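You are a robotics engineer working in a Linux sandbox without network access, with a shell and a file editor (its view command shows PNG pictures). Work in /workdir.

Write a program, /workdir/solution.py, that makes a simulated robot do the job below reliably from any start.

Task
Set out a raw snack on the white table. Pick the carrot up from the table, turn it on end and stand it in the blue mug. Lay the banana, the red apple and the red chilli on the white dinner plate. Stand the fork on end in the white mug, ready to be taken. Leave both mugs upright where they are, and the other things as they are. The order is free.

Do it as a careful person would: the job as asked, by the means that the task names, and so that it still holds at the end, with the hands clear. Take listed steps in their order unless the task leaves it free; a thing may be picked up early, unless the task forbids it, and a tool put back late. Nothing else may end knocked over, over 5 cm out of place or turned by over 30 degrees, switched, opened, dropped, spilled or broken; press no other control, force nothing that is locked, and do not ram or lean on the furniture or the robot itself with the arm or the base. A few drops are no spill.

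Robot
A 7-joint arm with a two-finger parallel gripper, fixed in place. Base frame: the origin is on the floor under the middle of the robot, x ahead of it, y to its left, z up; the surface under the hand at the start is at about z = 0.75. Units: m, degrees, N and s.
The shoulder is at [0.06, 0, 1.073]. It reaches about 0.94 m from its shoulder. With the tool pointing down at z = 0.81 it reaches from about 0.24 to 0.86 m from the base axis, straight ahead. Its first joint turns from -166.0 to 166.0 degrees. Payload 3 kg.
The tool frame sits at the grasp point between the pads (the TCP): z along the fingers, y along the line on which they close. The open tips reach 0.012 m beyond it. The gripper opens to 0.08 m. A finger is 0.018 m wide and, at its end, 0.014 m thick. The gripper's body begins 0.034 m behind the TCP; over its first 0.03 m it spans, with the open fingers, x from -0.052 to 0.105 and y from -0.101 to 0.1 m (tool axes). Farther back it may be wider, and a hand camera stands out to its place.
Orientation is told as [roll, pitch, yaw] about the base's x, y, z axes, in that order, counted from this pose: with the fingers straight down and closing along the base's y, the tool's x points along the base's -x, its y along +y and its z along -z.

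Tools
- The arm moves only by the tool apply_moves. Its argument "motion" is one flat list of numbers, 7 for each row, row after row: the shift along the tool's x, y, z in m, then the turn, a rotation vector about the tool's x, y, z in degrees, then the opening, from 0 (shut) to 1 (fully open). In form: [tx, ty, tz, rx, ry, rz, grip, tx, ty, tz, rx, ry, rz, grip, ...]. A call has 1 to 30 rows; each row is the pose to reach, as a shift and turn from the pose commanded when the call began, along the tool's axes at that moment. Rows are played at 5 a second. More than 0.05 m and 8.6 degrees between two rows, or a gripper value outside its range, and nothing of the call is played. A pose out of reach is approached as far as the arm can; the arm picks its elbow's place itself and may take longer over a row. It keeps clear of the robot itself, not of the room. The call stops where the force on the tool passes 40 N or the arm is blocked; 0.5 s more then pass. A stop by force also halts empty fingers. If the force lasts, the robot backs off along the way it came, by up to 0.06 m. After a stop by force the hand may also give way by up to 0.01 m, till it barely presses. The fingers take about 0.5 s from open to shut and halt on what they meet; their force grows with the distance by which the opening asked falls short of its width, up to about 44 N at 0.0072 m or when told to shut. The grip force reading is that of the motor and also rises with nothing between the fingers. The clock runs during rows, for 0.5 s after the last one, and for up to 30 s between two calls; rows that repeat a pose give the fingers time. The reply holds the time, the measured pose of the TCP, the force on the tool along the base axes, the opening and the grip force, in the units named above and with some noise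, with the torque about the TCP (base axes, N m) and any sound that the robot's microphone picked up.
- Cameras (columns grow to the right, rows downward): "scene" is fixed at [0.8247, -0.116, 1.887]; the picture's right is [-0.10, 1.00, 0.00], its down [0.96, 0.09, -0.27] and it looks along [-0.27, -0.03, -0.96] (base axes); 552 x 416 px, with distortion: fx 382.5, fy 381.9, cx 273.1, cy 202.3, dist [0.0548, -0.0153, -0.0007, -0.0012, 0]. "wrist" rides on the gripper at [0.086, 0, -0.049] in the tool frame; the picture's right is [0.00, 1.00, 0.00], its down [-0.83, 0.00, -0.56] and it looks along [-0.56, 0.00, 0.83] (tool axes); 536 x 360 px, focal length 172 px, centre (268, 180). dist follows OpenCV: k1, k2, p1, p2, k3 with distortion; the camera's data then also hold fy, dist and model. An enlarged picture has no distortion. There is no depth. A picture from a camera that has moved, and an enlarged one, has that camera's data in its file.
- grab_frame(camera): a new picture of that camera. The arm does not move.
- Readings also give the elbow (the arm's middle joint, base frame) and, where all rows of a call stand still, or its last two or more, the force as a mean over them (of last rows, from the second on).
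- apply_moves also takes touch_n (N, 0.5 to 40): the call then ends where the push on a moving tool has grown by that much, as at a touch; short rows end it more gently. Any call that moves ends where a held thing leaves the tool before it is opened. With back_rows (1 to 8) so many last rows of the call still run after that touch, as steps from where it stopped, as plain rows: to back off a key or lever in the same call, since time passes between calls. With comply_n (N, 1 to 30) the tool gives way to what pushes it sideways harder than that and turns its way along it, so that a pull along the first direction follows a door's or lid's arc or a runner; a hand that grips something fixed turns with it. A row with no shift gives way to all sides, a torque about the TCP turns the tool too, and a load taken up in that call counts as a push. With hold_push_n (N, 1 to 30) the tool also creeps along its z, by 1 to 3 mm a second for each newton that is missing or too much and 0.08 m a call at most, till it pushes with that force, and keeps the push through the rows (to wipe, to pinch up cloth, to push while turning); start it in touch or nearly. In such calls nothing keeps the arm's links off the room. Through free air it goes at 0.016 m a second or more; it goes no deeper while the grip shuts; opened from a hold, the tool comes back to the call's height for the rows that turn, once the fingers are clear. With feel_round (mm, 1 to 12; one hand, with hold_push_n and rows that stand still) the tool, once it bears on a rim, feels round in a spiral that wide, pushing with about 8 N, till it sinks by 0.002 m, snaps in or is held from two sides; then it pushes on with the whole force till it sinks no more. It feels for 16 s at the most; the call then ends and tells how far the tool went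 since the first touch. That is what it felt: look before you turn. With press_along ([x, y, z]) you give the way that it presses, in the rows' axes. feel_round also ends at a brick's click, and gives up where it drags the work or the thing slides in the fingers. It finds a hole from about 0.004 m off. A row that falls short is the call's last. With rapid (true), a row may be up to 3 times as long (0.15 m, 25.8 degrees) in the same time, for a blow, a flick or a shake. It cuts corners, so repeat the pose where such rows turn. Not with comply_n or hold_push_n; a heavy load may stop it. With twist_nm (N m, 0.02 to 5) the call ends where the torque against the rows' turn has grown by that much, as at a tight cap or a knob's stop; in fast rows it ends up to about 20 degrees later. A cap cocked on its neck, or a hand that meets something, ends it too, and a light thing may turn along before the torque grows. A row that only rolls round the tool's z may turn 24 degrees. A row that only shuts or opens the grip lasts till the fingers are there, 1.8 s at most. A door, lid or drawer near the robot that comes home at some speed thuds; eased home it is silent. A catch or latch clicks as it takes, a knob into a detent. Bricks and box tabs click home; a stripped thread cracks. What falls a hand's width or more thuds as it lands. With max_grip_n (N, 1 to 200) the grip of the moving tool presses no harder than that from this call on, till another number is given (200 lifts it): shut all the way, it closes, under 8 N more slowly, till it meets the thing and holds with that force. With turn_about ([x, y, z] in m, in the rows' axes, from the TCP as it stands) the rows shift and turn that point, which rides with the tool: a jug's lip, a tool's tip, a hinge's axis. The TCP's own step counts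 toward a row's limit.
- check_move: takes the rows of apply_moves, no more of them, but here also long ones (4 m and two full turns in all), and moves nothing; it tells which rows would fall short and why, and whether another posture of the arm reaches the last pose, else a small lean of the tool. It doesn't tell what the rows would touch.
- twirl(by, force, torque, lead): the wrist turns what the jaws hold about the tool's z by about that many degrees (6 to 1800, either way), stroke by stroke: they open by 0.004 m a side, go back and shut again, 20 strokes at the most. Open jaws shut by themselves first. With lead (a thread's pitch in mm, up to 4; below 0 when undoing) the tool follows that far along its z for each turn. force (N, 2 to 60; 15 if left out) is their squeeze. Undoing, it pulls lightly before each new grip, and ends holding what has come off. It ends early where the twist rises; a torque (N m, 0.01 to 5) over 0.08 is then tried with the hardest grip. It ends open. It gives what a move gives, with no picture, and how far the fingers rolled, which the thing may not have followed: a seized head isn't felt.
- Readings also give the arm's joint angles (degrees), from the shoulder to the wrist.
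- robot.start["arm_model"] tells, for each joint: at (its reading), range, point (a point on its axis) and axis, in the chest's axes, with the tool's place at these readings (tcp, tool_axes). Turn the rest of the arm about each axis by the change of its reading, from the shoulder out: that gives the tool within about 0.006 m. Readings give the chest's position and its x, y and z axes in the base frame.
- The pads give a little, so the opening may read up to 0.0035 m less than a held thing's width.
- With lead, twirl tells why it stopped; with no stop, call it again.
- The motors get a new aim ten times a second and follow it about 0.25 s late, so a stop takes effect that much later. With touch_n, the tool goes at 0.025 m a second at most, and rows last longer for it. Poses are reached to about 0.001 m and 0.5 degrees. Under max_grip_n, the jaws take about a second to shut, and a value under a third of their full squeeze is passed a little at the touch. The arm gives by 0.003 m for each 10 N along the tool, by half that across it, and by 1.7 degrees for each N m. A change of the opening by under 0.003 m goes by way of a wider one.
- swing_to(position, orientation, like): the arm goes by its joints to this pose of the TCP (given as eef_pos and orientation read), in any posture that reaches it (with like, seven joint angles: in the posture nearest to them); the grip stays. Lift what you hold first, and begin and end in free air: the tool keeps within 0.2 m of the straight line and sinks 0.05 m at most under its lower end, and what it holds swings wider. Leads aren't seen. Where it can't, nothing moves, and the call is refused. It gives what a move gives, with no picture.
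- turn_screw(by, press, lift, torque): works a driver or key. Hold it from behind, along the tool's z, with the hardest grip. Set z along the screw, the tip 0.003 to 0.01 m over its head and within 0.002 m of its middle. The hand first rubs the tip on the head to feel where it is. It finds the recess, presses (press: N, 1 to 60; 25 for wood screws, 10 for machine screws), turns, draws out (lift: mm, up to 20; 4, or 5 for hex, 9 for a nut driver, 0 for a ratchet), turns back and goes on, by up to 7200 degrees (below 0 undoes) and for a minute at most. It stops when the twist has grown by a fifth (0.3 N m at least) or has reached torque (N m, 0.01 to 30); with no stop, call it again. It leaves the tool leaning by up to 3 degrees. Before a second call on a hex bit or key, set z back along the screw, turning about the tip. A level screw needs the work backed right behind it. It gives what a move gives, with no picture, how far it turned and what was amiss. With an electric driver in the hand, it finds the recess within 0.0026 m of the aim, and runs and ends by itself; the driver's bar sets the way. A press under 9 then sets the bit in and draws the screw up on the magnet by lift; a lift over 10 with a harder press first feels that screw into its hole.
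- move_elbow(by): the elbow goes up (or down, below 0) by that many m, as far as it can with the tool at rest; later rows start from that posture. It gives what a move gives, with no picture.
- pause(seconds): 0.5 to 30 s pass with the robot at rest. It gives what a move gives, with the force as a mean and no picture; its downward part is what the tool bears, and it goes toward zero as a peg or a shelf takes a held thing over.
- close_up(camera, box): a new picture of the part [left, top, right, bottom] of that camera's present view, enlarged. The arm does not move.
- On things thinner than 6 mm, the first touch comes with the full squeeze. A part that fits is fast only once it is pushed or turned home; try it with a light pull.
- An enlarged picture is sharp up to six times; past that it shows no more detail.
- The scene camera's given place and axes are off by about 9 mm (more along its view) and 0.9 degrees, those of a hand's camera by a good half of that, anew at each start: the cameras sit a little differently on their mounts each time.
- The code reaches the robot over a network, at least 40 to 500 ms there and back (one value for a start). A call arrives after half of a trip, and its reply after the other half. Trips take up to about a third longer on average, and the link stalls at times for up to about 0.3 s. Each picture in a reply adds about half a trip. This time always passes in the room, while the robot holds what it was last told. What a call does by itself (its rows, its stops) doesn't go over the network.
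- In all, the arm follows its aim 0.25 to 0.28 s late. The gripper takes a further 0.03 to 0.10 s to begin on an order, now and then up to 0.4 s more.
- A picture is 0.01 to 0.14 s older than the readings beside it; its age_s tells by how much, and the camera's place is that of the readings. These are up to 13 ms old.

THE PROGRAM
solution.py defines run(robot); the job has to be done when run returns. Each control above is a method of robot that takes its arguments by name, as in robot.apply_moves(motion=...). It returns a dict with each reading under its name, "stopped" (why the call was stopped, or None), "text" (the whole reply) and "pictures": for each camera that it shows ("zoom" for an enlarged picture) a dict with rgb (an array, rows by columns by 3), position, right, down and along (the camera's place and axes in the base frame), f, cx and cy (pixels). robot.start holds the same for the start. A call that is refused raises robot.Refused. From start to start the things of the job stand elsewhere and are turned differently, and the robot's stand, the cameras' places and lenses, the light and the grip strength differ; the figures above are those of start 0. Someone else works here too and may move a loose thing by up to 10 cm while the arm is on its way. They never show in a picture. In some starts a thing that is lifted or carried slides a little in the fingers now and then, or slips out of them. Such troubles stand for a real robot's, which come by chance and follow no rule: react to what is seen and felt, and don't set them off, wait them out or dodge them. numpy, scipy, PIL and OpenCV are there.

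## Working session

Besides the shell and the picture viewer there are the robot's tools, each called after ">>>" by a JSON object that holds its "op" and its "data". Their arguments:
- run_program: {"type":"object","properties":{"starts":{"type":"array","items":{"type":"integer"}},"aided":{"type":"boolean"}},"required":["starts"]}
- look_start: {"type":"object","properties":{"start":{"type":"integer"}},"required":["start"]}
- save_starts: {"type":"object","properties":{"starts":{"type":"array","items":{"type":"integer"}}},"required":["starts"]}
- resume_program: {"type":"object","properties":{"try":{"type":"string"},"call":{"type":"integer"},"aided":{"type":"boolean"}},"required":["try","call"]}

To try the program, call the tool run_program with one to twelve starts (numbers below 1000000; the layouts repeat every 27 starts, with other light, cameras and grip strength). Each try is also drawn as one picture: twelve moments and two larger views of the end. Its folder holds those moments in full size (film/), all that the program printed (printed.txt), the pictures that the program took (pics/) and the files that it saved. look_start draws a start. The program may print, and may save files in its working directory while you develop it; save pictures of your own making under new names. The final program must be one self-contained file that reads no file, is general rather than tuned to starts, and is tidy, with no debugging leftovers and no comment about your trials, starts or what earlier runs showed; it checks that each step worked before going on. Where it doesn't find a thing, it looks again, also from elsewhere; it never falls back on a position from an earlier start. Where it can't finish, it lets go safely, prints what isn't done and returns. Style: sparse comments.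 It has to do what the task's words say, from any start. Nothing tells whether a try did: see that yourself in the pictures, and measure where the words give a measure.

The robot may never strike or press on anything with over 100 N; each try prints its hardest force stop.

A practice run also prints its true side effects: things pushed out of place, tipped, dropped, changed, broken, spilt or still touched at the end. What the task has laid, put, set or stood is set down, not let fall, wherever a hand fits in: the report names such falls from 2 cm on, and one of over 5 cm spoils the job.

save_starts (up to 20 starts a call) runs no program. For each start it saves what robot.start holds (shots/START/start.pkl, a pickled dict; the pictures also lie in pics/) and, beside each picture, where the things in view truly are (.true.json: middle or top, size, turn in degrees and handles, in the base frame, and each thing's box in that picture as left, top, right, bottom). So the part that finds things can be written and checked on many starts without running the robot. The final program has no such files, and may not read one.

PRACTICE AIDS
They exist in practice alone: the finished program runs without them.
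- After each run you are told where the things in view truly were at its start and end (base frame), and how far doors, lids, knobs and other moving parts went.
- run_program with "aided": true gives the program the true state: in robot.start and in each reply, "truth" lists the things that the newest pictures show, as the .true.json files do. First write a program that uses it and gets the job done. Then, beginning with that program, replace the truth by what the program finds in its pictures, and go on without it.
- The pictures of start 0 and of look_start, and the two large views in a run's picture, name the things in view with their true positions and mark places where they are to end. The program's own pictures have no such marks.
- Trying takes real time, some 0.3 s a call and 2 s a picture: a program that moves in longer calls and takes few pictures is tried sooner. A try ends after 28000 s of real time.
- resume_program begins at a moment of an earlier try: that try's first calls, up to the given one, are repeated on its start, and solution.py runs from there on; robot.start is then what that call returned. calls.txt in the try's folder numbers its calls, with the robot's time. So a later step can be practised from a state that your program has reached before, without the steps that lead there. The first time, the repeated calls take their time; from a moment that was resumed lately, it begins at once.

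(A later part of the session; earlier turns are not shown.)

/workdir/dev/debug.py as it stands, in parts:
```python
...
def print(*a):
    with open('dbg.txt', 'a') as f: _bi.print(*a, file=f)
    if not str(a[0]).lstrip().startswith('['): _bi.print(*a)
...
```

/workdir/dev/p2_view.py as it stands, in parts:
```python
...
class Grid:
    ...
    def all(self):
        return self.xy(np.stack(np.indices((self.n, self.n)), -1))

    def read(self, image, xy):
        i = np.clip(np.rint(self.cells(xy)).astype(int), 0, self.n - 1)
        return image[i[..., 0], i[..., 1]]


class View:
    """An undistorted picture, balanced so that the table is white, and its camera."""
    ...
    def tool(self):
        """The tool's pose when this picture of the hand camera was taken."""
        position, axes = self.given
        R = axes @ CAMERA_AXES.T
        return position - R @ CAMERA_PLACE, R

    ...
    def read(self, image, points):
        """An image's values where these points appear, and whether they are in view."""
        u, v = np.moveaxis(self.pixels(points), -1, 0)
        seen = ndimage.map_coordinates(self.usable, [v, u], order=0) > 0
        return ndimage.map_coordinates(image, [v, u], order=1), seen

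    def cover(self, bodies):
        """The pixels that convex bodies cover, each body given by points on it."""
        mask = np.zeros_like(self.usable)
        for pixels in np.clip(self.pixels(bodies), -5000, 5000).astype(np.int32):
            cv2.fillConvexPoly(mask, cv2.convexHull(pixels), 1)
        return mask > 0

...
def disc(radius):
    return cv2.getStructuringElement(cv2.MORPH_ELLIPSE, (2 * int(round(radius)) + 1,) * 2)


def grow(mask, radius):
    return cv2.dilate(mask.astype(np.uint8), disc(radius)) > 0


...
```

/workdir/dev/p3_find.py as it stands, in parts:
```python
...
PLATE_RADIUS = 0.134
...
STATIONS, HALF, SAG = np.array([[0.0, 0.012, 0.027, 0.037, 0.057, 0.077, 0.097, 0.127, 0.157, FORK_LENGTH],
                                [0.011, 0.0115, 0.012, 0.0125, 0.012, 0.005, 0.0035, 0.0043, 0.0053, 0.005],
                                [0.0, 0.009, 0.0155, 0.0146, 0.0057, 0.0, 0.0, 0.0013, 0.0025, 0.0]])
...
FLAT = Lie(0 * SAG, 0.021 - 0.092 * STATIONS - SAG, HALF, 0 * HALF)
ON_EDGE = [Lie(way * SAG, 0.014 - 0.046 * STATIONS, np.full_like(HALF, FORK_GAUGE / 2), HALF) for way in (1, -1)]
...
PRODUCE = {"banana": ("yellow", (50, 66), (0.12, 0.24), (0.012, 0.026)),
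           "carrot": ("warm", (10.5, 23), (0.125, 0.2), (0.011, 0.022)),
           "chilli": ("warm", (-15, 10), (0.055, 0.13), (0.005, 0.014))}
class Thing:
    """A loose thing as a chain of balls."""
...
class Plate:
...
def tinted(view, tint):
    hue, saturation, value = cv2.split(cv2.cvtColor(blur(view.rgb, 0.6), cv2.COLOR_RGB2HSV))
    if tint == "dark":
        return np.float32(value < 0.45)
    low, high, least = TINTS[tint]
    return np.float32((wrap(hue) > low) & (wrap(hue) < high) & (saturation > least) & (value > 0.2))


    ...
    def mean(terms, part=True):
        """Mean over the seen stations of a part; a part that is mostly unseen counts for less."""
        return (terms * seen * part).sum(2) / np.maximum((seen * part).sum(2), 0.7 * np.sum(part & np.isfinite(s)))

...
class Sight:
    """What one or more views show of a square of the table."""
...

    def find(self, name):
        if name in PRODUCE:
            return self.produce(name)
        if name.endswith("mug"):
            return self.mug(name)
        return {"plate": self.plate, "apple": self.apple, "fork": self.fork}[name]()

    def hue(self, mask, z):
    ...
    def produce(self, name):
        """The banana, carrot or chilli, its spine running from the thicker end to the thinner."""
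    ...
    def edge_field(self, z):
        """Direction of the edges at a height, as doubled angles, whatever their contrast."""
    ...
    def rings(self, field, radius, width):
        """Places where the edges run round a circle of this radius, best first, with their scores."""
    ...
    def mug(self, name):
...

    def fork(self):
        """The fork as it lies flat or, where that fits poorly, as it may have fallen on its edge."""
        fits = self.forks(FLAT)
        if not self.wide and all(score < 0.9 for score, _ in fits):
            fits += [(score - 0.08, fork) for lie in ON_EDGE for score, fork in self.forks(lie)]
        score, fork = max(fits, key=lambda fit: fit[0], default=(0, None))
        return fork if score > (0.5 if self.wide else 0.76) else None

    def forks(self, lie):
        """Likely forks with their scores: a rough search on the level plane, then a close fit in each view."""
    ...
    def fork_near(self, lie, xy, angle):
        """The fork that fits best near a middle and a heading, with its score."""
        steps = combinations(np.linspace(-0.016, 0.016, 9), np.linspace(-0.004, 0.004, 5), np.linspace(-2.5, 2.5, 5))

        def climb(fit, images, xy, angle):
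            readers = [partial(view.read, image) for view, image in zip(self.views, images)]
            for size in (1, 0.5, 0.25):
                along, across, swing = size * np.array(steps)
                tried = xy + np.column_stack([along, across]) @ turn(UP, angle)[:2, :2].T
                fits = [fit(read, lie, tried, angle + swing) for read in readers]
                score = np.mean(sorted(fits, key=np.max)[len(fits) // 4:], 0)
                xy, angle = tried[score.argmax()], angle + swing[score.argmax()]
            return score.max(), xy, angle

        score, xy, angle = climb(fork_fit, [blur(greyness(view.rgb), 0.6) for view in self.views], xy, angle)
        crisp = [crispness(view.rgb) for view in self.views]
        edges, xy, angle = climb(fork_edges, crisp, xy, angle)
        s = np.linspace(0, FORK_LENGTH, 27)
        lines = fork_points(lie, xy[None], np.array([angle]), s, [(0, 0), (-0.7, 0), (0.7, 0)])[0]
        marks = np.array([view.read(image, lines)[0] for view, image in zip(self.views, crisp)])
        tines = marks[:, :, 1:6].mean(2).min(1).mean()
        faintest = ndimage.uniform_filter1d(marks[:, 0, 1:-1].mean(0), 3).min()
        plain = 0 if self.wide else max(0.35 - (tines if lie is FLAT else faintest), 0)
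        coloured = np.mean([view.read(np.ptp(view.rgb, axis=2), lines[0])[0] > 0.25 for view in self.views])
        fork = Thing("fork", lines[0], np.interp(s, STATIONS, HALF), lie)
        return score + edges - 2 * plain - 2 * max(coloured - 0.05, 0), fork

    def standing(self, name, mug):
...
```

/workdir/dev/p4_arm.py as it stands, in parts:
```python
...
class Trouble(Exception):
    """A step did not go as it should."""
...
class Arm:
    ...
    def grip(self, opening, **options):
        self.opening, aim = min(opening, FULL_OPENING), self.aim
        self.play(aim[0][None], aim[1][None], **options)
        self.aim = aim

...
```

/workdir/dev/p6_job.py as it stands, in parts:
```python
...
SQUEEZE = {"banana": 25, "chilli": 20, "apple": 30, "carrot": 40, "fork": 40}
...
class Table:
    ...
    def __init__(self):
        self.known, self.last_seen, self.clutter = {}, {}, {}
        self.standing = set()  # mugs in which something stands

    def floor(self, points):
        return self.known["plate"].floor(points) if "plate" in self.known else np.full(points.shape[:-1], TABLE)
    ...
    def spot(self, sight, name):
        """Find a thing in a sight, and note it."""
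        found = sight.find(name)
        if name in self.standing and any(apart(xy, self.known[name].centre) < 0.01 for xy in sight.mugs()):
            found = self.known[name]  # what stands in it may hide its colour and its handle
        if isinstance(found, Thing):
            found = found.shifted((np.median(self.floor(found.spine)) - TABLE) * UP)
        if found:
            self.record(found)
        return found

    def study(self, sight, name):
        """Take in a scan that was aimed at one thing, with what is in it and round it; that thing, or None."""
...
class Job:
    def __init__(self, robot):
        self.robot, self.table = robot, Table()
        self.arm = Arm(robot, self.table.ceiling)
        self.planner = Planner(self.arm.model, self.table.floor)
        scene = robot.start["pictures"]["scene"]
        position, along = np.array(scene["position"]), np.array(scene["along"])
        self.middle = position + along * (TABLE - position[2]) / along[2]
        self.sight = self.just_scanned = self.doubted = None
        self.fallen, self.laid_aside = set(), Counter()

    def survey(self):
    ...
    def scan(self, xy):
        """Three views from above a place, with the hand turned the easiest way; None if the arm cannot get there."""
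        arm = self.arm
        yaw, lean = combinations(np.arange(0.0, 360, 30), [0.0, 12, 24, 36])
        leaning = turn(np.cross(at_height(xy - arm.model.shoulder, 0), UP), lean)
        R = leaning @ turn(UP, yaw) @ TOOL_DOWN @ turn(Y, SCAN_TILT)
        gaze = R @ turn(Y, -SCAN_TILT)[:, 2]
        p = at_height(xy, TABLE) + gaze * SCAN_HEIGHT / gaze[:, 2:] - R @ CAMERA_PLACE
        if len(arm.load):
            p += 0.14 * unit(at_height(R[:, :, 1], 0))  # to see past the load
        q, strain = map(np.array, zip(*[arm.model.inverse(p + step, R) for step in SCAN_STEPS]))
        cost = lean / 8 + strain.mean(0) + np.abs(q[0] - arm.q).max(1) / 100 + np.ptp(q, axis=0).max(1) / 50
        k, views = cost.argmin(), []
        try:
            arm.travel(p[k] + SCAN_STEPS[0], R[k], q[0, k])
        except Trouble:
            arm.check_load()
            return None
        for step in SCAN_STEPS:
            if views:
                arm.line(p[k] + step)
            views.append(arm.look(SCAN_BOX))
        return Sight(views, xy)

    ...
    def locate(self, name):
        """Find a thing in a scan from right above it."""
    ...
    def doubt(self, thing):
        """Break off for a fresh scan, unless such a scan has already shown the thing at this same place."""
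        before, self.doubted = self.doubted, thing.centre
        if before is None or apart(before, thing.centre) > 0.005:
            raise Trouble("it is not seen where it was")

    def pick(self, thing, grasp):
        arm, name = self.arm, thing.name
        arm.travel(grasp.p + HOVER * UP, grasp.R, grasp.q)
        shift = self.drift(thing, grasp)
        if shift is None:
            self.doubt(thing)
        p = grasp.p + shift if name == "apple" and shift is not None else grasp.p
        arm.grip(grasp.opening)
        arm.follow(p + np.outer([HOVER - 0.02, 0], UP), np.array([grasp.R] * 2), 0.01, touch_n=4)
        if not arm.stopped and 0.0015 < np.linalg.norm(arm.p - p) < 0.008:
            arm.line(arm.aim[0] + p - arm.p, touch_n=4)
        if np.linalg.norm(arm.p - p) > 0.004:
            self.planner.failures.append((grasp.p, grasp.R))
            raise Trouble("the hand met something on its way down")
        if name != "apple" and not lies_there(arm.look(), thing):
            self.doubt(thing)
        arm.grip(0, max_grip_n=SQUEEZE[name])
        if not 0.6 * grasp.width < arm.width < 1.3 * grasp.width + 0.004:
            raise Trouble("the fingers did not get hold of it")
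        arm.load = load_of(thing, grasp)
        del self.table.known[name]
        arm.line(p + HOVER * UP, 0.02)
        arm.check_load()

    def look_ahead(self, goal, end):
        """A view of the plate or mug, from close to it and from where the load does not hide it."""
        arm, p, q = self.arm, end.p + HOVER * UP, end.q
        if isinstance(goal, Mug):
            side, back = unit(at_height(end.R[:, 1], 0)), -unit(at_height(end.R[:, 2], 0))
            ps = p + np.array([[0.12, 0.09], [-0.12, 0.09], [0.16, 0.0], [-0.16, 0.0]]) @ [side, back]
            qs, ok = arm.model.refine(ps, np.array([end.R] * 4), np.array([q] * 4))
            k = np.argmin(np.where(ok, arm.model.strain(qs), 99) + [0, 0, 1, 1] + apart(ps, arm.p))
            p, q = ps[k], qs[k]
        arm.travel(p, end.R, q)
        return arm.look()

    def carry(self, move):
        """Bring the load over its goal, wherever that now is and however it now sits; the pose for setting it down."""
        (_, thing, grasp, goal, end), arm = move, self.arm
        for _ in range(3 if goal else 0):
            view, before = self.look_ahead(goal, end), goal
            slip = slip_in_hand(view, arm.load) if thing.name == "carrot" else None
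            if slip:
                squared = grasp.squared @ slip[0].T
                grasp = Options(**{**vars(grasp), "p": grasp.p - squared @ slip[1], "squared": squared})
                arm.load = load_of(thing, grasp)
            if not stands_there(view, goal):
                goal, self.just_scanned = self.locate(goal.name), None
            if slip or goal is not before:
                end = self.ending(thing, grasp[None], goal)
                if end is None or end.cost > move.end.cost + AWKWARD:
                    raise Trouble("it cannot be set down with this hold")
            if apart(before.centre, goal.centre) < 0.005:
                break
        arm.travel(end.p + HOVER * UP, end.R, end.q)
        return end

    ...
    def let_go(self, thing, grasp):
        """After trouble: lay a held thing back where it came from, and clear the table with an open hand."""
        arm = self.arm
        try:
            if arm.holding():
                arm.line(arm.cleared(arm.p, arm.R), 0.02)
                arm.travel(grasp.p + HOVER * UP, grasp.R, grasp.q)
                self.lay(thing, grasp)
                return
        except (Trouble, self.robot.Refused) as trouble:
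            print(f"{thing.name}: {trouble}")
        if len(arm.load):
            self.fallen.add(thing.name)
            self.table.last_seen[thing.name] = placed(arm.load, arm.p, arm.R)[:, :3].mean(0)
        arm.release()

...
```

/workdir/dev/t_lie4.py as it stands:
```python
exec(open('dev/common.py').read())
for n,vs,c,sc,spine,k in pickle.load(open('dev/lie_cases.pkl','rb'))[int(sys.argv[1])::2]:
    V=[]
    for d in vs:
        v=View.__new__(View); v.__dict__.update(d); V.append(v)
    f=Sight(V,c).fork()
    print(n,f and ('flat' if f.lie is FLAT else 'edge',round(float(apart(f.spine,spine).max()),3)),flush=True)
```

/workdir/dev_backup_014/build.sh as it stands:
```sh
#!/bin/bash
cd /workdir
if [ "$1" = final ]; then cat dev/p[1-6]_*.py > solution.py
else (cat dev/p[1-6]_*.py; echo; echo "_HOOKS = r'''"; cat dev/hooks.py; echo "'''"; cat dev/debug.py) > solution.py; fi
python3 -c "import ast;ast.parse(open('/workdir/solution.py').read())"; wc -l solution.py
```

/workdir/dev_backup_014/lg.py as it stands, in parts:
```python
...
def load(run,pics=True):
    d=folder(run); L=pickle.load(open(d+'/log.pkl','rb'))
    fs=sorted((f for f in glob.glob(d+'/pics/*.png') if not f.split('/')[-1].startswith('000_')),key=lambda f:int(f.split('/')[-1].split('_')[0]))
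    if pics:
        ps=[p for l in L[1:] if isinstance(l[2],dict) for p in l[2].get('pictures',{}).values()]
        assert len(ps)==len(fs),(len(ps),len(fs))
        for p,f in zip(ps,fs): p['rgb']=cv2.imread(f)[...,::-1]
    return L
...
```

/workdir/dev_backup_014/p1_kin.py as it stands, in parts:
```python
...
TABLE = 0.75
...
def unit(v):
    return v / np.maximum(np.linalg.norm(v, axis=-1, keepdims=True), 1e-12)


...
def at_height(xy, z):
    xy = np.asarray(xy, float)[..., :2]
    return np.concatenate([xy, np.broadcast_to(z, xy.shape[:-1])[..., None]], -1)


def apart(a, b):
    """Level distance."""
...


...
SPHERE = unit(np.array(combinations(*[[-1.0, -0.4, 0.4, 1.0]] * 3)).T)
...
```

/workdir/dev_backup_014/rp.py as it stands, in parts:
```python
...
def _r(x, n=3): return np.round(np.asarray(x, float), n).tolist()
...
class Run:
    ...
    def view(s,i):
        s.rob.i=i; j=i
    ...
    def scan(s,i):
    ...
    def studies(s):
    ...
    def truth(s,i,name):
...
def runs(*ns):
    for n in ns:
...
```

```bash
cd /workdir && cat dev/rp.py; ls runs | tail -60 | tr '\n' ' '; cat runs/023_start119/dbg.txt | cut -c1-200 | head -70
```

```text
exec(open('dev/common.py').read())
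for _p in sorted(glob.glob('dev/p[4-6]*.py')): exec(open(_p).read())
import re, lg
def _r(x, n=3): return np.round(np.asarray(x, float), n).tolist()
def _tilt(R): return round(float(np.degrees(np.arccos(-R[2, 2]))))
class Replay:
    Refused=Exception
    def __init__(s,L): s.L=L; s.start=L[0][2]; s.i=0
    def close_up(s,**k): return s.L[s.i][2]
    grab_frame=close_up
class Run:
    def __init__(s,run):
        s.L=lg.load(run); s.dbg=open(lg.folder(run)+'/dbg.txt').read(); s.name=run
        s.rob=Replay(s.L); s.job=Job(s.rob); s.arm=s.job.arm
        s.arm.camera_offset=np.array(eval(re.search(r'survey \((\[.*?\])',s.dbg).group(1)))/1000
    def view(s,i):
        s.rob.i=i; j=i
        while 'grip_width' not in s.L[j][2]: j-=1
        s.arm.note(s.L[j][2]); return s.arm.look(SCAN_BOX if s.L[i][0]=='close_up' else None)
    def scan(s,i):
        vs=[s.view(j) for j in (i-4,i-2,i)]; c=[]
        for v in vs: c.append(aim(v))
        return Sight(vs,np.mean(c,0))
    def studies(s):
        for m in re.finditer(r"\[(\d+)\].* study \('([a-z ]+)', (None|\[.*?\])",s.dbg): yield int(m.group(1)),m.group(2),eval(m.group(3))
    def truth(s,i,name):
        return [t for t in s.L[i][2].get('truth',[]) if name in t['name']]
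def runs(*ns):
    for n in ns:
        for d in sorted(glob.glob(f'runs/{n:03d}_start*')): yield Run(f"{n}:{d.split('start')[1]}")
012_start26 013_start17 013_start21 013_start22 013_start24 013_start8 014_start17 014_start27 014_start28 014_start29 014_start32 014_start37 014_start38 014_start39 014_start41 014_start47 014_start50 014_start52 015_start100 015_start101 015_start102 015_start103 015_start104 015_start105 015_start106 015_start107 015_start108 015_start109 015_start110 015_start111 016_start100 016_start101 016_start104 016_start108 017_start100 018_start104 019_start100 020_start108 021_start110 021_start2 022_start110 022_start137 022_start164 022_start191 022_start2 022_start29 022_start56 022_start83 023_start112 023_start113 023_start114 023_start115 023_start116 023_start117 023_start118 023_start119 023_start120 023_start121 023_start122 023_start123 [10] t=14 cpu=11.8 survey ([-4.4, -2.3, -4.1, 6.2, 8.4, -4.4], ['white mug'])
[12] t=29 cpu=0.3 scene 
[18] t=37 cpu=2.0 study ('white mug', [0.855, 0.096, 0.845], [], [])
[24] t=44 cpu=2.0 study ('blue mug', [0.759, -0.081, 0.845], [], [])
[30] t=52 cpu=2.3 study ('plate', [0.871, -0.312, 0.775], [], [])
[36] t=61 cpu=1.9 study ('banana', [0.553, -0.24, 0.766], [], [])
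[36] t=61 cpu=1.4 plan ('banana', '', 'g', 1.8, [0.579, -0.23, 0.766], 'tilt', 21, 21, 'open', 0.055, 'end', 5.8, [0.806, -0.318, 0.787], 21, [-19, 55, 0, 61, -22, 54, -108])
[39] t=68 cpu=0.1 drift ('banana', True)
[44] t=79 cpu=0.4 pick ('banana', 'w', 0.0278, 0.033)
[46] stands_there (plate, False)
[52] t=89 cpu=0.2 study ('plate', None, [], [])
[55] t=100 cpu=0.5 scene 
[62] t=114 cpu=0.1 study ('plate', None, [], [])
[65] t=123 cpu=0.5 scene 
[72] t=135 cpu=0.2 study ('plate', None, [], [])
[78] t=143 cpu=0.2 study ('plate', None, [], [])
[84] t=149 cpu=0.2 study ('plate', None, [], [])
[90] t=157 cpu=0.2 study ('plate', None, [], [])
[96] t=164 cpu=0.1 study ('plate', None, [], [])
[102] t=172 cpu=0.2 study ('plate', None, [], [])
[108] t=178 cpu=0.1 study ('plate', None, [], [])
[115] t=190 cpu=0.2 study ('plate', None, [], [])
[121] t=198 cpu=0.1 study ('plate', None, [], [])
[128] t=209 cpu=0.2 study ('plate', None, [], [])
[134] t=218 cpu=0.2 study ('plate', None, [], [])
banana: the plate is nowhere to be seen
[139] t=233 cpu=0.0 lower (-0.0006, 0.0263, False)
[149] t=245 cpu=2.6 study ('plate', [0.871, -0.312, 0.775], [], [])
[155] t=254 cpu=1.8 study ('banana', [0.553, -0.241, 0.766], [], [])
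[155] t=254 cpu=1.0 plan ('banana', '', 'g', 2.0, [0.581, -0.231, 0.766], 'tilt', 21, 21, 'open', 0.052, 'end', 6.0, [0.805, -0.316, 0.787], 21, [-19, 55, 0, 62, -22, 53, -108])
[158] t=260 cpu=0.1 drift ('banana', True)
[163] t=270 cpu=0.4 pick ('banana', 'w', 0.0255, 0.03)
[165] stands_there (plate, False)
[171] t=281 cpu=0.1 study ('plate', None, [], [])
[174] t=291 cpu=0.6 scene 
[181] t=304 cpu=0.2 study ('plate', None, [], [])
[184] t=314 cpu=0.6 scene 
[191] t=326 cpu=0.2 study ('plate', None, [], [])
[197] t=334 cpu=0.2 study ('plate', None, [], [])
[203] t=340 cpu=0.2 study ('plate', None, [], [])
[209] t=348 cpu=0.2 study ('plate', None, [], [])
[215] t=354 cpu=0.1 study ('plate', None, [], [])
[221] t=362 cpu=0.2 study ('plate', None, [], [])
[227] t=368 cpu=0.2 study ('plate', None, [], [])
[234] t=380 cpu=0.1 study ('plate', None, [], [])
[240] t=388 cpu=0.2 study ('plate', None, [], [])
[247] t=398 cpu=0.1 study ('plate', None, [], [])
[253] t=408 cpu=0.2 study ('plate', None, [], [])
banana: the plate is nowhere to be seen
[258] t=424 cpu=0.0 lower (-0.0002, 0.0237, True)
[268] t=436 cpu=2.8 study ('plate', [0.871, -0.312, 0.775], [], [])
[274] t=444 cpu=2.6 study ('banana', [0.555, -0.242, 0.766], [], [])
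[274] t=444 cpu=1.3 plan ('banana', '', 'g', 2.0, [0.583, -0.231, 0.766], 'tilt', 21, 21, 'open', 0.051, 'end', 6.1, [0.807, -0.332, 0.787], 21, [-21, 54, 0, 65, -19, 46, -124])
[277] t=452 cpu=0.1 drift ('banana', True)
[282] t=461 cpu=0.4 pick ('banana', 'w', 0.0238, 0.029)
[284] stands_there (plate, False)
[290] t=472 cpu=0.2 study ('plate', None, [], [])
[293] t=483 cpu=0.6 scene 
[300] t=495 cpu=0.1 study ('plate', None, [], [])
[303] t=504 cpu=0.4 scene 
[310] t=516 cpu=0.1 study ('plate', None, [], [])
[316] t=523 cpu=0.1 study ('plate', None, [], [])
[322] t=529 cpu=0.1 study ('plate', None, [], [])
[328] t=537 cpu=0.2 study ('plate', None, [], [])
[334] t=544 cpu=0.2 study ('plate', None, [], [])
[340] t=552 cpu=0.2 study ('plate', None, [], [])
[346] t=559 cpu=0.1 study ('plate', None, [], [])
[353] t=570 cpu=0.2 study ('plate', None, [], [])
[359] t=578 cpu=0.1 study ('plate', None, [], [])
[366] t=589 cpu=0.2 study ('plate', None, [], [])
```

```bash
cd /workdir && python3 dev/lg.py pics 23:119 46 48 50 52 165 167 && cat runs/023_start119/dbg.txt | cut -c1-200 | grep -n "pick\|stands_there\|lower\|plan" | sed -n 10,40p
```

```text
55:[282] t=461 cpu=0.4 pick ('banana', 'w', 0.0238, 0.029)
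56:[284] stands_there (plate, False)
73:[377] t=614 cpu=0.0 lower (-0.0004, 0.0229, False)
76:[393] t=634 cpu=1.0 plan ('banana', '', 'g', 2.1, [0.585, -0.232, 0.766], 'tilt', 21, 21, 'open', 0.049, 'end', 6.2, [0.807, -0.332, 0.787], 21, [-21, 54, 0, 65, -19, 46, -124])
78:[401] t=650 cpu=0.4 pick ('banana', 'w', 0.0236, 0.027)
79:[403] stands_there (plate, False)
96:[496] t=802 cpu=0.0 lower (-0.0001, 0.0224, False)
99:[512] t=822 cpu=0.9 plan ('banana', '', 'g', 2.1, [0.589, -0.232, 0.766], 'tilt', 21, 21, 'open', 0.049, 'end', 6.2, [0.804, -0.314, 0.787], 21, [-19, 54, 0, 62, -22, 53, -107])
101:[520] t=838 cpu=0.3 pick ('banana', 'w', 0.0232, 0.027)
102:[524] t=851 cpu=0.0 lower (-0.0002, 0.0231, False)
105:[540] t=870 cpu=1.3 plan ('chilli', '', 'g', 4.2, [0.427, -0.451, 0.766], 'tilt', 28, 28, 'open', 0.037, 'end', 10.6, [0.886, -0.262, 0.785], 28, [-22, 61, 7, 58, -9, 32, -176])
107:[548] t=889 cpu=0.4 pick ('chilli', 'w', 0.0169, 0.015)
108:[554] t=911 cpu=0.0 lower (-0.0027, 0.0171, True)
111:[570] t=930 cpu=0.9 plan ('apple', '', 'g', 1.3, [0.57, 0.224, 0.787], 'tilt', 30, 1030, 'open', 0.08, 'end', 5.0, [0.875, -0.311, 0.798], 30, [-33, 63, 20, 55, -13, 34, -191])
113:   [575] t=943.1 STOP /pick stopped in row 13: the force on the tool changed by as much as was asked; the commanded po p=[0.5711, 0.223, 0.7872] w=0.0802 F=[-0.1, 0.5, 0.3]
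114:[577] t=946 cpu=0.3 pick ('apple', 'w', 0.0718, 0.075)
115:[582] t=962 cpu=0.0 lower (-0.005, 0.0718, True)
119:[604] t=986 cpu=2.3 plan ('carrot', '', 'g', 6.1, [0.89, -0.052, 0.766], 'tilt', 21, 21, 'open', 0.04, 'end', 7.7, [0.759, -0.058, 0.882], 54, [-19, 42, 2, 74, 49, 86, -121])
121:[612] t=1004 cpu=0.4 pick ('carrot', 'w', 0.0173, 0.018)
123:[617] t=1020 cpu=0.0 lower (0.0026, 0.0165, True)
127:[639] t=1045 cpu=1.4 plan ('fork', '', 'g', 6.7, [0.848, 0.259, 0.77], 'tilt', 30, 179972, 'open', 0.029, 'end', 8.5, [0.857, 0.081, 0.87], 58, [20, 50, -6, 66, -59, 65, -66])
129:[647] t=1067 cpu=0.6 pick ('fork', 'w', 0.0066, 0.007)
130:[652] t=1083 cpu=0.0 lower (-0.0039, 0.0066, True)
```

View /workdir/view/a.png

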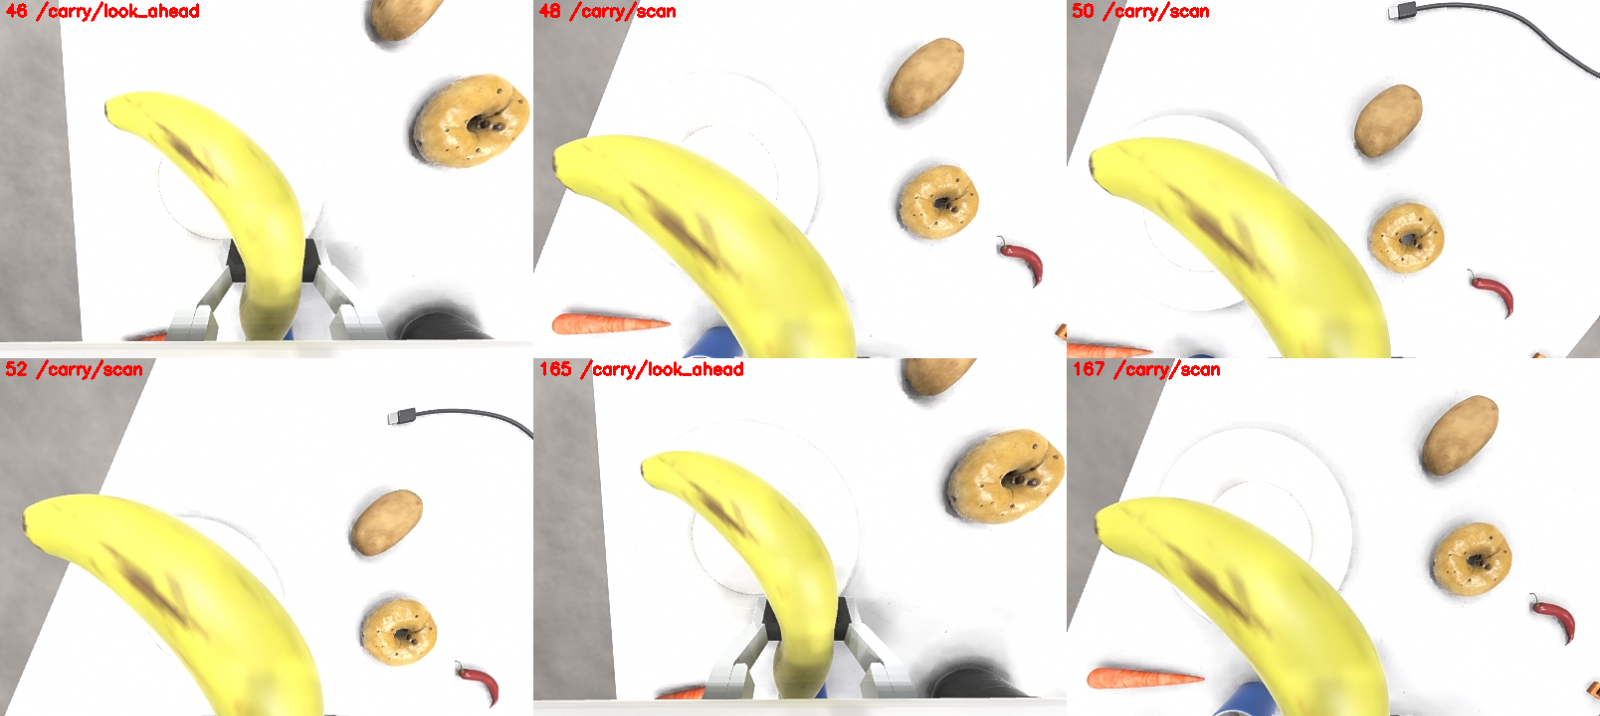

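```bash
cd /workdir && cat > dev/t_well.py <<'EOF'
exec(open('dev/rp.py').read())
# radius of the plate's inner ring, and scores of both rings in look-ahead views
def load_at(r,i):
    # approximate load: mask by colour
    return None
for r in runs(*[int(a) for a in sys.argv[1:]]):
    plate=None; st=list(r.studies())
    for i,l in enumerate(r.L):
        if l[0]=='grab_frame' and 'look_ahead' in l[3]:
            m=[x for x in re.finditer(r"\[(\d+)\].* plan \('([a-z]+)'",r.dbg) if int(x.group(1))<i][-1]
            if m.group(2) in('fork','carrot'): continue
            c=np.array([c for j,n,c in st if j<i and n=='plate' and c][-1])
            v=r.view(i); t={'banana':'yellow'}.get(m.group(2),'warm')
            p,R=v.tool(); lab,_=ndimage.label(tinted(v,t)); mk=(lab>0)&np.isin(lab,lab[v.cover(p+0.008*SPHERE[None])]); v.usable[grow(mk,10)]=0
            S=Sight([v],c); out=[]
            for rad,z in((PLATE_RADIUS,.025),(.068,.0065),(.071,.007),(.074,.007)):
                rg=S.rings(S.edge_field(TABLE+z),rad,.0025); near=[(s,xy) for s,xy in rg if apart(xy,c)<.07]
                out.append(f"{near[0][0]:.2f}/{rg[0][0]:.2f} d{apart(near[0][1],c)*1000:3.0f}" if near else '      -       ')
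            print(r.name,i,m.group(2)[:3],' | '.join(out),flush=True)
EOF
timeout 550 python3 dev/t_well.py 23
```

```text
23:112 44 ban 0.22/0.22 d  2 | 0.33/0.33 d 14 | 0.35/0.35 d 10 | 0.40/0.40 d  7
23:112 72 chi 0.36/0.36 d  1 | 0.51/0.51 d 22 | 0.47/0.47 d 17 | 0.44/0.44 d 15
23:112 100 app 0.45/0.45 d  1 | 0.39/0.39 d 28 | 0.39/0.39 d 26 | 0.38/0.38 d 20
23:113 45 ban 0.45/0.45 d  2 | 0.20/0.20 d 25 | 0.20/0.20 d 23 | 0.19/0.20 d 20
23:113 73 chi 0.50/0.50 d  2 | 0.49/0.49 d 15 | 0.47/0.47 d 24 | 0.47/0.47 d 22
23:113 100 app 0.39/0.39 d  1 | 0.37/0.37 d 31 | 0.37/0.37 d 25 | 0.38/0.38 d 22
23:114 44 ban 0.41/0.41 d  2 | 0.28/0.28 d 25 | 0.28/0.28 d 22 | 0.28/0.28 d 20
23:114 72 chi 0.43/0.43 d  1 | 0.48/0.48 d 21 | 0.49/0.49 d  7 | 0.48/0.48 d 15
23:114 99 app 0.36/0.36 d  0 | 0.39/0.39 d 37 | 0.41/0.41 d 35 | 0.41/0.41 d  3
23:115 45 ban 0.40/0.40 d  0 | 0.31/0.31 d  9 | 0.35/0.35 d  7 | 0.39/0.39 d  3
23:115 73 chi 0.18/0.18 d 50 | 0.45/0.45 d 11 | 0.44/0.44 d 16 | 0.43/0.43 d 17
23:115 108 app 0.34/0.34 d  0 | 0.36/0.36 d 24 | 0.35/0.35 d 21 | 0.37/0.37 d 21
23:116 44 ban 0.55/0.55 d  0 | 0.31/0.31 d  9 | 0.37/0.37 d  5 | 0.42/0.42 d  1
23:116 73 chi 0.44/0.44 d  2 | 0.42/0.42 d 22 | 0.39/0.39 d 20 | 0.44/0.44 d  8
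23:116 101 app 0.47/0.47 d  0 | 0.34/0.34 d 39 | 0.35/0.35 d 22 | 0.37/0.37 d  0
23:117 44 ban 0.49/0.49 d  2 | 0.19/0.21 d 27 | 0.18/0.19 d 24 | 0.18/0.18 d 20
23:117 73 chi 0.46/0.46 d  1 | 0.51/0.51 d 25 | 0.51/0.51 d 24 | 0.50/0.50 d 20
23:117 100 app 0.49/0.49 d  1 | 0.37/0.37 d 27 | 0.39/0.39 d 30 | 0.40/0.40 d  9
23:118 45 ban 0.30/0.30 d  2 | 0.32/0.32 d 12 | 0.33/0.33 d  9 | 0.41/0.41 d  4
23:118 74 chi 0.32/0.32 d  1 | 0.47/0.47 d 10 | 0.44/0.44 d 19 | 0.47/0.47 d 18
23:118 101 app 0.39/0.39 d  2 | 0.55/0.55 d 22 | 0.56/0.56 d 19 | 0.57/0.57 d 20
23:119 46 ban       -        | 0.13/0.17 d 11 | 0.12/0.16 d  7 | 0.12/0.15 d  4
23:119 165 ban       -        | 0.17/0.17 d 14 | 0.16/0.16 d 11 | 0.16/0.16 d  8
23:119 284 ban       -        | 0.11/0.22 d 11 | 0.11/0.22 d  8 | 0.11/0.21 d  5
23:119 403 ban       -        | 0.13/0.22 d 12 | 0.12/0.22 d  9 | 0.11/0.21 d  6
23:119 522 ban 0.27/0.27 d  2 | 0.19/0.20 d 16 | 0.18/0.18 d 12 | 0.18/0.18 d 10
23:119 552 chi 0.35/0.35 d  3 | 0.42/0.42 d 26 | 0.41/0.41 d 23 | 0.41/0.41 d 20
23:119 580 app 0.35/0.35 d  2 | 0.35/0.35 d 24 | 0.38/0.38 d 21 | 0.38/0.38 d 19
23:120 44 ban 0.33/0.33 d  0 | 0.35/0.35 d 14 | 0.40/0.40 d 13 | 0.43/0.43 d  4
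23:120 72 chi 0.30/0.30 d  1 | 0.45/0.45 d 17 | 0.49/0.49 d 18 | 0.49/0.49 d 18
23:120 99 app 0.35/0.35 d  0 | 0.54/0.54 d 25 | 0.54/0.54 d 23 | 0.52/0.52 d 20
23:121 44 ban 0.32/0.32 d  1 | 0.35/0.35 d 12 | 0.36/0.36 d  7 | 0.44/0.44 d  4
23:121 72 chi 0.59/0.59 d  1 | 0.40/0.40 d 19 | 0.42/0.42 d 21 | 0.42/0.42 d 20
23:121 100 app 0.45/0.45 d  0 | 0.36/0.38 d 25 | 0.36/0.36 d 23 | 0.40/0.40 d 23
23:122 44 ban 0.40/0.40 d  0 | 0.38/0.38 d 13 | 0.43/0.43 d  9 | 0.49/0.49 d  4
23:122 72 chi 0.46/0.46 d  1 | 0.47/0.47 d 11 | 0.43/0.43 d 18 | 0.43/0.43 d 19
23:122 99 app 0.48/0.48 d  1 | 0.42/0.42 d 28 | 0.42/0.42 d 26 | 0.40/0.40 d 23
23:123 46 ban 0.47/0.47 d  1 | 0.31/0.31 d 17 | 0.36/0.36 d  6 | 0.40/0.40 d  2
23:123 75 chi 0.57/0.57 d  2 | 0.33/0.34 d  9 | 0.35/0.35 d  6 | 0.38/0.38 d 24
23:123 103 app 0.47/0.47 d  1 | 0.36/0.36 d 26 | 0.36/0.36 d 25 | 0.36/0.36 d 21
```

```bash
cd /workdir && cat > dev/t_dark.py <<'EOF'
exec(open('dev/rp.py').read())
def dark(V,f): return float(np.median([v.read(cv2.erode(v.rgb.mean(2),disc(2)),f.spine)[0] for v in V]))
for r in runs(*[int(a) for a in sys.argv[1:]]):
    out=[]
    idx=[i for i,l in enumerate(r.L) if l[0]=='grab_frame' and 'survey' in l[3]][-5:]
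    V=[r.view(i) for i in idx]; T=[t for i in idx for t in r.truth(i,'fork')]
    S=Sight(V,r.job.middle,wide=True)
    for sc,f in S.forks(FLAT):
        ok=T and apart((f.spine[0]+f.spine[-1])/2,T[0]['centre'])<.03
        out.append(f"{'T' if ok else 'f'}{sc:.2f}/{dark(V,f):.2f}")
    out.append('drift')
    for m in re.finditer(r"\[(\d+)\].* drift \('fork'",r.dbg):
        i=int(m.group(1)); v=r.view(i); T=r.truth(i,'fork')
        if not T: continue
        S=Sight([v],T[0]['centre']); sc,f=max((S.fork_near(FLAT,np.array(T[0]['centre'][:2]),T[0]['yaw']+k) for k in(0,180)),key=lambda x:x[0])
        out.append(f"{sc:.2f}/{dark([v],f):.2f}")
    print(r.name,*out,flush=True)
EOF
timeout 570 python3 dev/t_dark.py 23 14
```

```text
23:112 T0.58/0.41 T0.58/0.41 drift 1.18/0.50 1.14/0.51 1.18/0.48 1.12/0.55
23:113 T0.48/0.49 f0.30/0.23 T0.62/0.52 drift 1.15/0.58
23:114 T0.65/0.51 f0.38/0.27 T0.65/0.51 drift 0.96/0.52
23:115 T0.48/0.00 f0.78/0.18 T0.51/0.00 drift -0.70/0.00 1.18/0.48
23:116 T0.82/0.56 drift 1.09/0.53
23:117 T0.97/0.66 drift 0.91/0.71
23:118 T0.88/0.51 T0.88/0.51 f0.73/0.37 f0.26/0.00 drift 0.94/0.54
23:119 T0.67/0.55 drift 1.11/0.56
23:120 f0.32/0.59 f0.34/0.56 T0.65/0.57 f0.17/0.47 T0.48/0.63 drift 1.16/0.48
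23:121 T0.96/0.69 drift 1.01/0.63
23:122 T0.94/0.53 T0.94/0.53 drift 1.13/0.60
23:123 T1.05/0.54 drift 1.21/0.48
14:17 T0.91/0.62 drift 1.18/0.68
14:27 T0.87/0.60 drift 1.25/0.55
14:28 T0.61/0.52 T0.61/0.52 drift 1.15/0.54
14:29 T0.61/0.52 T0.61/0.53 drift 1.14/0.52 1.14/0.52
14:32 T0.54/0.53 f0.27/0.00 T0.54/0.53 f0.10/0.00 drift 1.15/0.59
14:37 T0.90/0.49 T0.90/0.49 f0.63/0.27 drift 1.00/0.46
14:38 T0.86/0.57 drift 0.89/0.58
14:39 T0.75/0.67 f0.23/0.48 f0.20/0.00 f0.34/0.67 f0.12/0.00 drift 1.09/0.61
14:41 T0.91/0.51 drift 1.10/0.58 0.96/0.58
14:47 T0.90/0.59 f0.27/0.37 drift 1.03/0.58 1.00/0.70
14:50 T0.90/0.64 drift 1.14/0.55
14:52 T0.57/0.35 drift 1.14/0.52
```

```bash
cd /workdir && cat > dev/t_dark.py <<'EOF'
exec(open('dev/rp.py').read())
def dark(V,f):
    sh,seen=map(np.array,zip(*[v.read(cv2.erode(v.rgb.mean(2),disc(2)),f.spine) for v in V]))
    return f"{np.median(sh[seen]) if seen.any() else 9:.2f}/{((sh<.33)&seen).sum()/max(seen.sum(),1):.2f}"
if sys.argv[1]=='lie':
    for n,vs,c,sc,spine,k in pickle.load(open('dev/lie_cases.pkl','rb')):
        V=[]
        for d in vs:
            v=View.__new__(View); v.__dict__.update(d); V.append(v)
        print(n,dark(V,Thing('fork',spine,np.ones(27),ON_EDGE[k])))
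    r=Run('23:115')
    for i in (169,199,205,211):
        S=r.scan(i)
        for nm,lies in(('flat',[FLAT]),('edge',ON_EDGE)):
            print(i,nm,*[f"{sc:.2f}:{dark(S.views,f)}" for lie in lies for sc,f in S.forks(lie) if sc>.5],flush=True)
    sys.exit()
for r in runs(*[int(a) for a in sys.argv[1:]]):
    out=[]
    idx=[i for i,l in enumerate(r.L) if l[0]=='grab_frame' and 'survey' in l[3]][-5:]
    V=[r.view(i) for i in idx]; T=[t for i in idx for t in r.truth(i,'fork')]
    S=Sight(V,r.job.middle,wide=True)
    for sc,f in S.forks(FLAT):
        ok=T and apart((f.spine[0]+f.spine[-1])/2,T[0]['centre'])<.03
        if sc>.35: out.append(f"{'T' if ok else 'f'}{sc:.2f}:{dark(V,f)}")
    out.append('drift')
    for m in re.finditer(r"\[(\d+)\].* drift \('fork'",r.dbg):
        i=int(m.group(1)); v=r.view(i); T=r.truth(i,'fork')
        if not T: continue
        S=Sight([v],T[0]['centre']); sc,f=max((S.fork_near(FLAT,np.array(T[0]['centre'][:2]),T[0]['yaw']+k) for k in(0,180)),key=lambda x:x[0])
        out.append(f"{sc:.2f}:{dark([v],f)}")
    print(r.name,*out,flush=True)
EOF
nproc; (timeout 570 python3 dev/t_dark.py lie > /tmp/a.txt 2>&1 &  timeout 570 python3 dev/t_dark.py 23 14 > /tmp/b.txt 2>&1; wait); cat /tmp/a.txt /tmp/b.txt
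```

```text
2
F 16:108:22 0.66/0.00
F 16:108:119 0.72/0.00
F 14:41:34 0.59/0.00
F 14:41:63 0.74/0.00
F 14:41:124 0.60/0.04
F 16:101:62 0.66/0.00
F 16:101:124 0.53/0.00
F 14:39:22 0.63/0.00
F 14:39:117 0.60/0.00
F 14:32:36 0.53/0.00
T 21:110:42 0.64/0.00
T 21:110:126 0.66/0.00
T 21:2:42 0.68/0.00
T 21:2:127 0.73/0.00
T 22:83:42 0.66/0.00
T 22:83:54 0.67/0.00
T 15:108:186 0.61/0.00
T 15:108:194 0.60/0.00
T 15:108:231 0.57/0.00
T 15:108:239 0.60/0.00
169 flat
169 edge 1.09:0.21/0.71 0.55:0.17/0.80 0.52:0.57/0.34 1.00:0.21/0.67
199 flat 0.74:0.25/0.68
199 edge 1.07:0.25/0.84 1.06:0.25/0.84 1.01:0.24/0.79 1.07:0.24/0.83 0.80:0.24/0.79
205 flat 0.91:0.18/0.91 0.58:0.29/0.51
205 edge 0.54:0.26/0.58 1.17:0.26/0.81 1.15:0.26/0.83 1.04:0.19/0.81 1.16:0.25/0.84 0.59:0.27/0.63
211 flat 0.77:0.16/0.88
211 edge 0.84:0.25/0.84 0.63:0.19/0.58 1.08:0.24/0.90 1.02:0.17/0.88
23:112 T0.58:0.50/0.00 T0.58:0.50/0.00 drift 1.18:0.50/0.00 1.14:0.51/0.07 1.18:0.48/0.04 1.12:0.55/0.07
23:113 T0.48:0.57/0.01 T0.62:0.61/0.00 drift 1.15:0.58/0.04
23:114 T0.65:0.58/0.00 f0.38:0.63/0.01 T0.65:0.58/0.00 drift 0.96:0.52/0.04
23:115 T0.48:0.50/0.05 f0.78:0.20/0.88 T0.51:0.58/0.05 drift -0.70:9.00/0.00 1.18:0.48/0.19
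23:116 T0.82:0.61/0.00 drift 1.09:0.53/0.00
23:117 T0.97:0.66/0.00 drift 0.91:0.71/0.00
23:118 T0.88:0.54/0.00 T0.88:0.54/0.00 f0.73:0.58/0.24 drift 0.94:0.54/0.00
23:119 T0.67:0.58/0.00 drift 1.11:0.59/0.04
23:120 T0.65:0.59/0.01 T0.48:0.67/0.00 drift 1.16:0.48/0.07
23:121 T0.96:0.69/0.00 drift 1.01:0.63/0.00
23:122 T0.94:0.57/0.00 T0.94:0.57/0.00 drift 1.13:0.59/0.00
23:123 T1.05:0.56/0.00 drift 1.21:0.48/0.07
14:17 T0.91:0.65/0.00 drift 1.18:0.68/0.00
14:27 T0.87:0.62/0.00 drift 1.25:0.55/0.07
14:28 T0.61:0.61/0.00 T0.61:0.61/0.00 drift 1.15:0.54/0.00
14:29 T0.61:0.61/0.00 T0.61:0.61/0.00 drift 1.14:0.52/0.00 1.14:0.52/0.00
14:32 T0.54:0.60/0.00 T0.54:0.61/0.00 drift 1.15:0.59/0.04
14:37 T0.90:0.51/0.00 T0.90:0.51/0.00 f0.63:0.45/0.35 drift 1.00:0.46/0.19
14:38 T0.86:0.59/0.00 drift 0.89:0.62/0.05
14:39 T0.75:0.70/0.00 drift 1.09:0.61/0.00
14:41 T0.91:0.54/0.01 drift 1.10:0.58/0.00 0.96:0.58/0.00
14:47 T0.90:0.61/0.00 drift 1.03:0.58/0.04 1.00:0.70/0.00
14:50 T0.90:0.64/0.00 drift 1.14:0.55/0.04
14:52 T0.57:0.54/0.00 drift 1.14:0.52/0.00
```

```bash
cd /workdir && cp -r dev dev_backup_023 && cat > /tmp/ed.py <<'EOF'
def sub(p,*pairs):
    s=open(p).read()
    for a,b in pairs:
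        assert s.count(a)==1,(s.count(a),a)
        s=s.replace(a,b)
    open(p,'w').write(s)
EOF
python3 - <<'EOF'
exec(open('/tmp/ed.py').read())
sub('dev/p3_find.py',
('''    def find(self, name):
        if name in PRODUCE:
            return self.produce(name)
        if name.endswith("mug"):
            return self.mug(name)
        return {"plate": self.plate, "apple": self.apple, "fork": self.fork}[name]()
''','''    def find(self, name, dropped=False):
        if name in PRODUCE:
            return self.produce(name)
        if name.endswith("mug"):
            return self.mug(name)
        return {"plate": self.plate, "apple": self.apple, "fork": partial(self.fork, dropped)}[name]()
'''),
('''    def fork(self):
        """The fork as it lies flat or, where that fits poorly, as it may have fallen on its edge."""
        fits = self.forks(FLAT)
        if not self.wide and all(score < 0.9 for score, _ in fits):
''','''    def fork(self, dropped):
        """The fork as it lies flat or, where that fits poorly after a drop, as it may rest on its edge."""
        fits = self.forks(FLAT)
        if dropped and not self.wide and all(score < 0.9 for score, _ in fits):
'''),
('''        fork = Thing("fork", lines[0], np.interp(s, STATIONS, HALF), lie)
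        return score + edges - 2 * plain - 2 * max(coloured - 0.05, 0), fork
''','''        shades, seen = zip(*[view.read(cv2.erode(view.rgb.mean(2), disc(2)), lines[0]) for view in self.views])
        black = np.sum(np.less(shades, 0.33) & seen) / max(np.sum(seen), 1)  # a cable is as long and thin, but black
        fork = Thing("fork", lines[0], np.interp(s, STATIONS, HALF), lie)
        return score + edges - 2 * (plain + max(coloured - 0.05, 0) + max(black - 0.15, 0)), fork
'''))
sub('dev/p6_job.py',
('''        self.standing = set()  # mugs in which something stands
''','''        self.standing = set()  # mugs in which something stands
        self.dropped = set()
'''),
('''        found = sight.find(name)
        if name in self.standing''','''        found = sight.find(name, name in self.dropped)
        if name in self.standing'''),
('''        self.sight = self.just_scanned = self.doubted = None
        self.fallen, self.laid_aside = set(), Counter()
''','''        self.sight = self.just_scanned = None
        self.fallen, self.laid_aside, self.doubted = set(), Counter(), {}
'''),
('''        if len(arm.load):
            p += 0.14 * unit(at_height(R[:, :, 1], 0))  # to see past the load
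''','''        if len(arm.load):  # see past the load, on the side away from which it bends
            p += np.copysign(0.14, arm.load[arm.load[:, 0].argmax(), 1]) * unit(at_height(R[:, :, 1], 0))
'''),
('''        before, self.doubted = self.doubted, thing.centre
        if before is None or apart(before, thing.centre) > 0.005:
            raise Trouble("it is not seen where it was")
''','''        before, self.doubted[thing.name] = self.doubted.get(thing.name), thing.centre
        if before is None or apart(before, thing.centre) > 0.005:
            raise Trouble(f"the {thing.name} is not seen where it was")
'''),
('''                goal, self.just_scanned = self.locate(goal.name), None
''','''                sight = self.scan(goal.centre)
                goal = sight and self.table.study(sight, goal.name) or before
                if goal is before:
                    self.doubt(goal)
'''),
('''            self.fallen.add(thing.name)
''','''            self.fallen.add(thing.name)
            self.table.dropped.add(thing.name)
'''))
EOF
grep -n "fallen\|dropped" dev/p6_job.py
```

```text
30:        self.dropped = set()
63:        found = sight.find(name, name in self.dropped)
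104:        self.fallen, self.laid_aside, self.doubted = set(), Counter(), {}
319:        self.fallen.discard(thing.name)
356:            self.fallen.add(thing.name)
357:            self.table.dropped.add(thing.name)
363:        return self.table.in_place(name) and not (GOALS[name] == "plate" and name in self.fallen)
```

```bash
cd /workdir && python3 - <<'EOF'
exec(open('/tmp/ed.py').read())
sub('dev/p3_find.py',
('def find(self, name, dropped=False):','def find(self, name, handled=False):'),
('partial(self.fork, dropped)','partial(self.fork, handled)'),
('''    def fork(self, dropped):
        """The fork as it lies flat or, where that fits poorly after a drop, as it may rest on its edge."""''',
'''    def fork(self, handled):
        """The fork as it lies flat or, where that fits poorly, as it may rest on its edge once it has been handled."""'''),
('if dropped and not self.wide','if handled and not self.wide'))
sub('dev/p6_job.py',
('        self.dropped = set()\n','        self.handled = set()  # things on which the fingers have closed\n'),
('name in self.dropped)','name in self.handled)'),
('            self.table.dropped.add(thing.name)\n',''),
('''        arm.grip(0, max_grip_n=SQUEEZE[name])
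''','''        arm.grip(0, max_grip_n=SQUEEZE[name])
        self.table.handled.add(name)
'''))
sub('dev/t_lie4.py',('.fork()','.fork(True)'))
EOF
dev/build.sh; awk 'length>120' dev/p[1-6]*.py
cat > dev/t_cable.py <<'EOF'
exec(open('dev/rp.py').read())
r=Run('23:115')
for i in (169,199,205,211):
    f=r.scan(i).fork(True); print(i,f and _r(f.centre),flush=True)
idx=[i for i,l in enumerate(r.L) if l[0]=='grab_frame' and 'survey' in l[3]][-5:]
f=Sight([r.view(i) for i in idx],r.job.middle,wide=True).find('fork'); print('wide',f and _r(f.centre),r.truth(0,'fork')[0]['centre'])
EOF
(timeout 550 sh -c "python3 dev/t_cable.py; python3 dev/t_lie4.py 0" > /tmp/a.txt 2>&1 &  timeout 550 python3 dev/t_lie4.py 1 > /tmp/b.txt 2>&1; wait); cat /tmp/a.txt /tmp/b.txt
```

```text
1587 solution.py
169 None
199 None
205 None
211 None
wide [0.492, -0.413, 0.758] [0.464, -0.406, 0.761]
F 16:108:22 None
F 14:41:34 None
F 14:41:124 ('flat', 0.364)
F 16:101:124 None
F 14:39:117 None
T 21:110:42 ('edge', 0.0)
T 21:2:42 ('edge', 0.0)
T 22:83:42 ('edge', 0.0)
T 15:108:186 ('edge', 0.0)
T 15:108:231 ('edge', 0.0)
F 16:108:119 None
F 14:41:63 None
F 16:101:62 None
F 14:39:22 None
F 14:32:36 None
T 21:110:126 ('edge', 0.0)
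T 21:2:127 ('edge', 0.0)
T 22:83:54 ('edge', 0.0)
T 15:108:194 ('edge', 0.0)
T 15:108:239 ('edge', 0.0)
```

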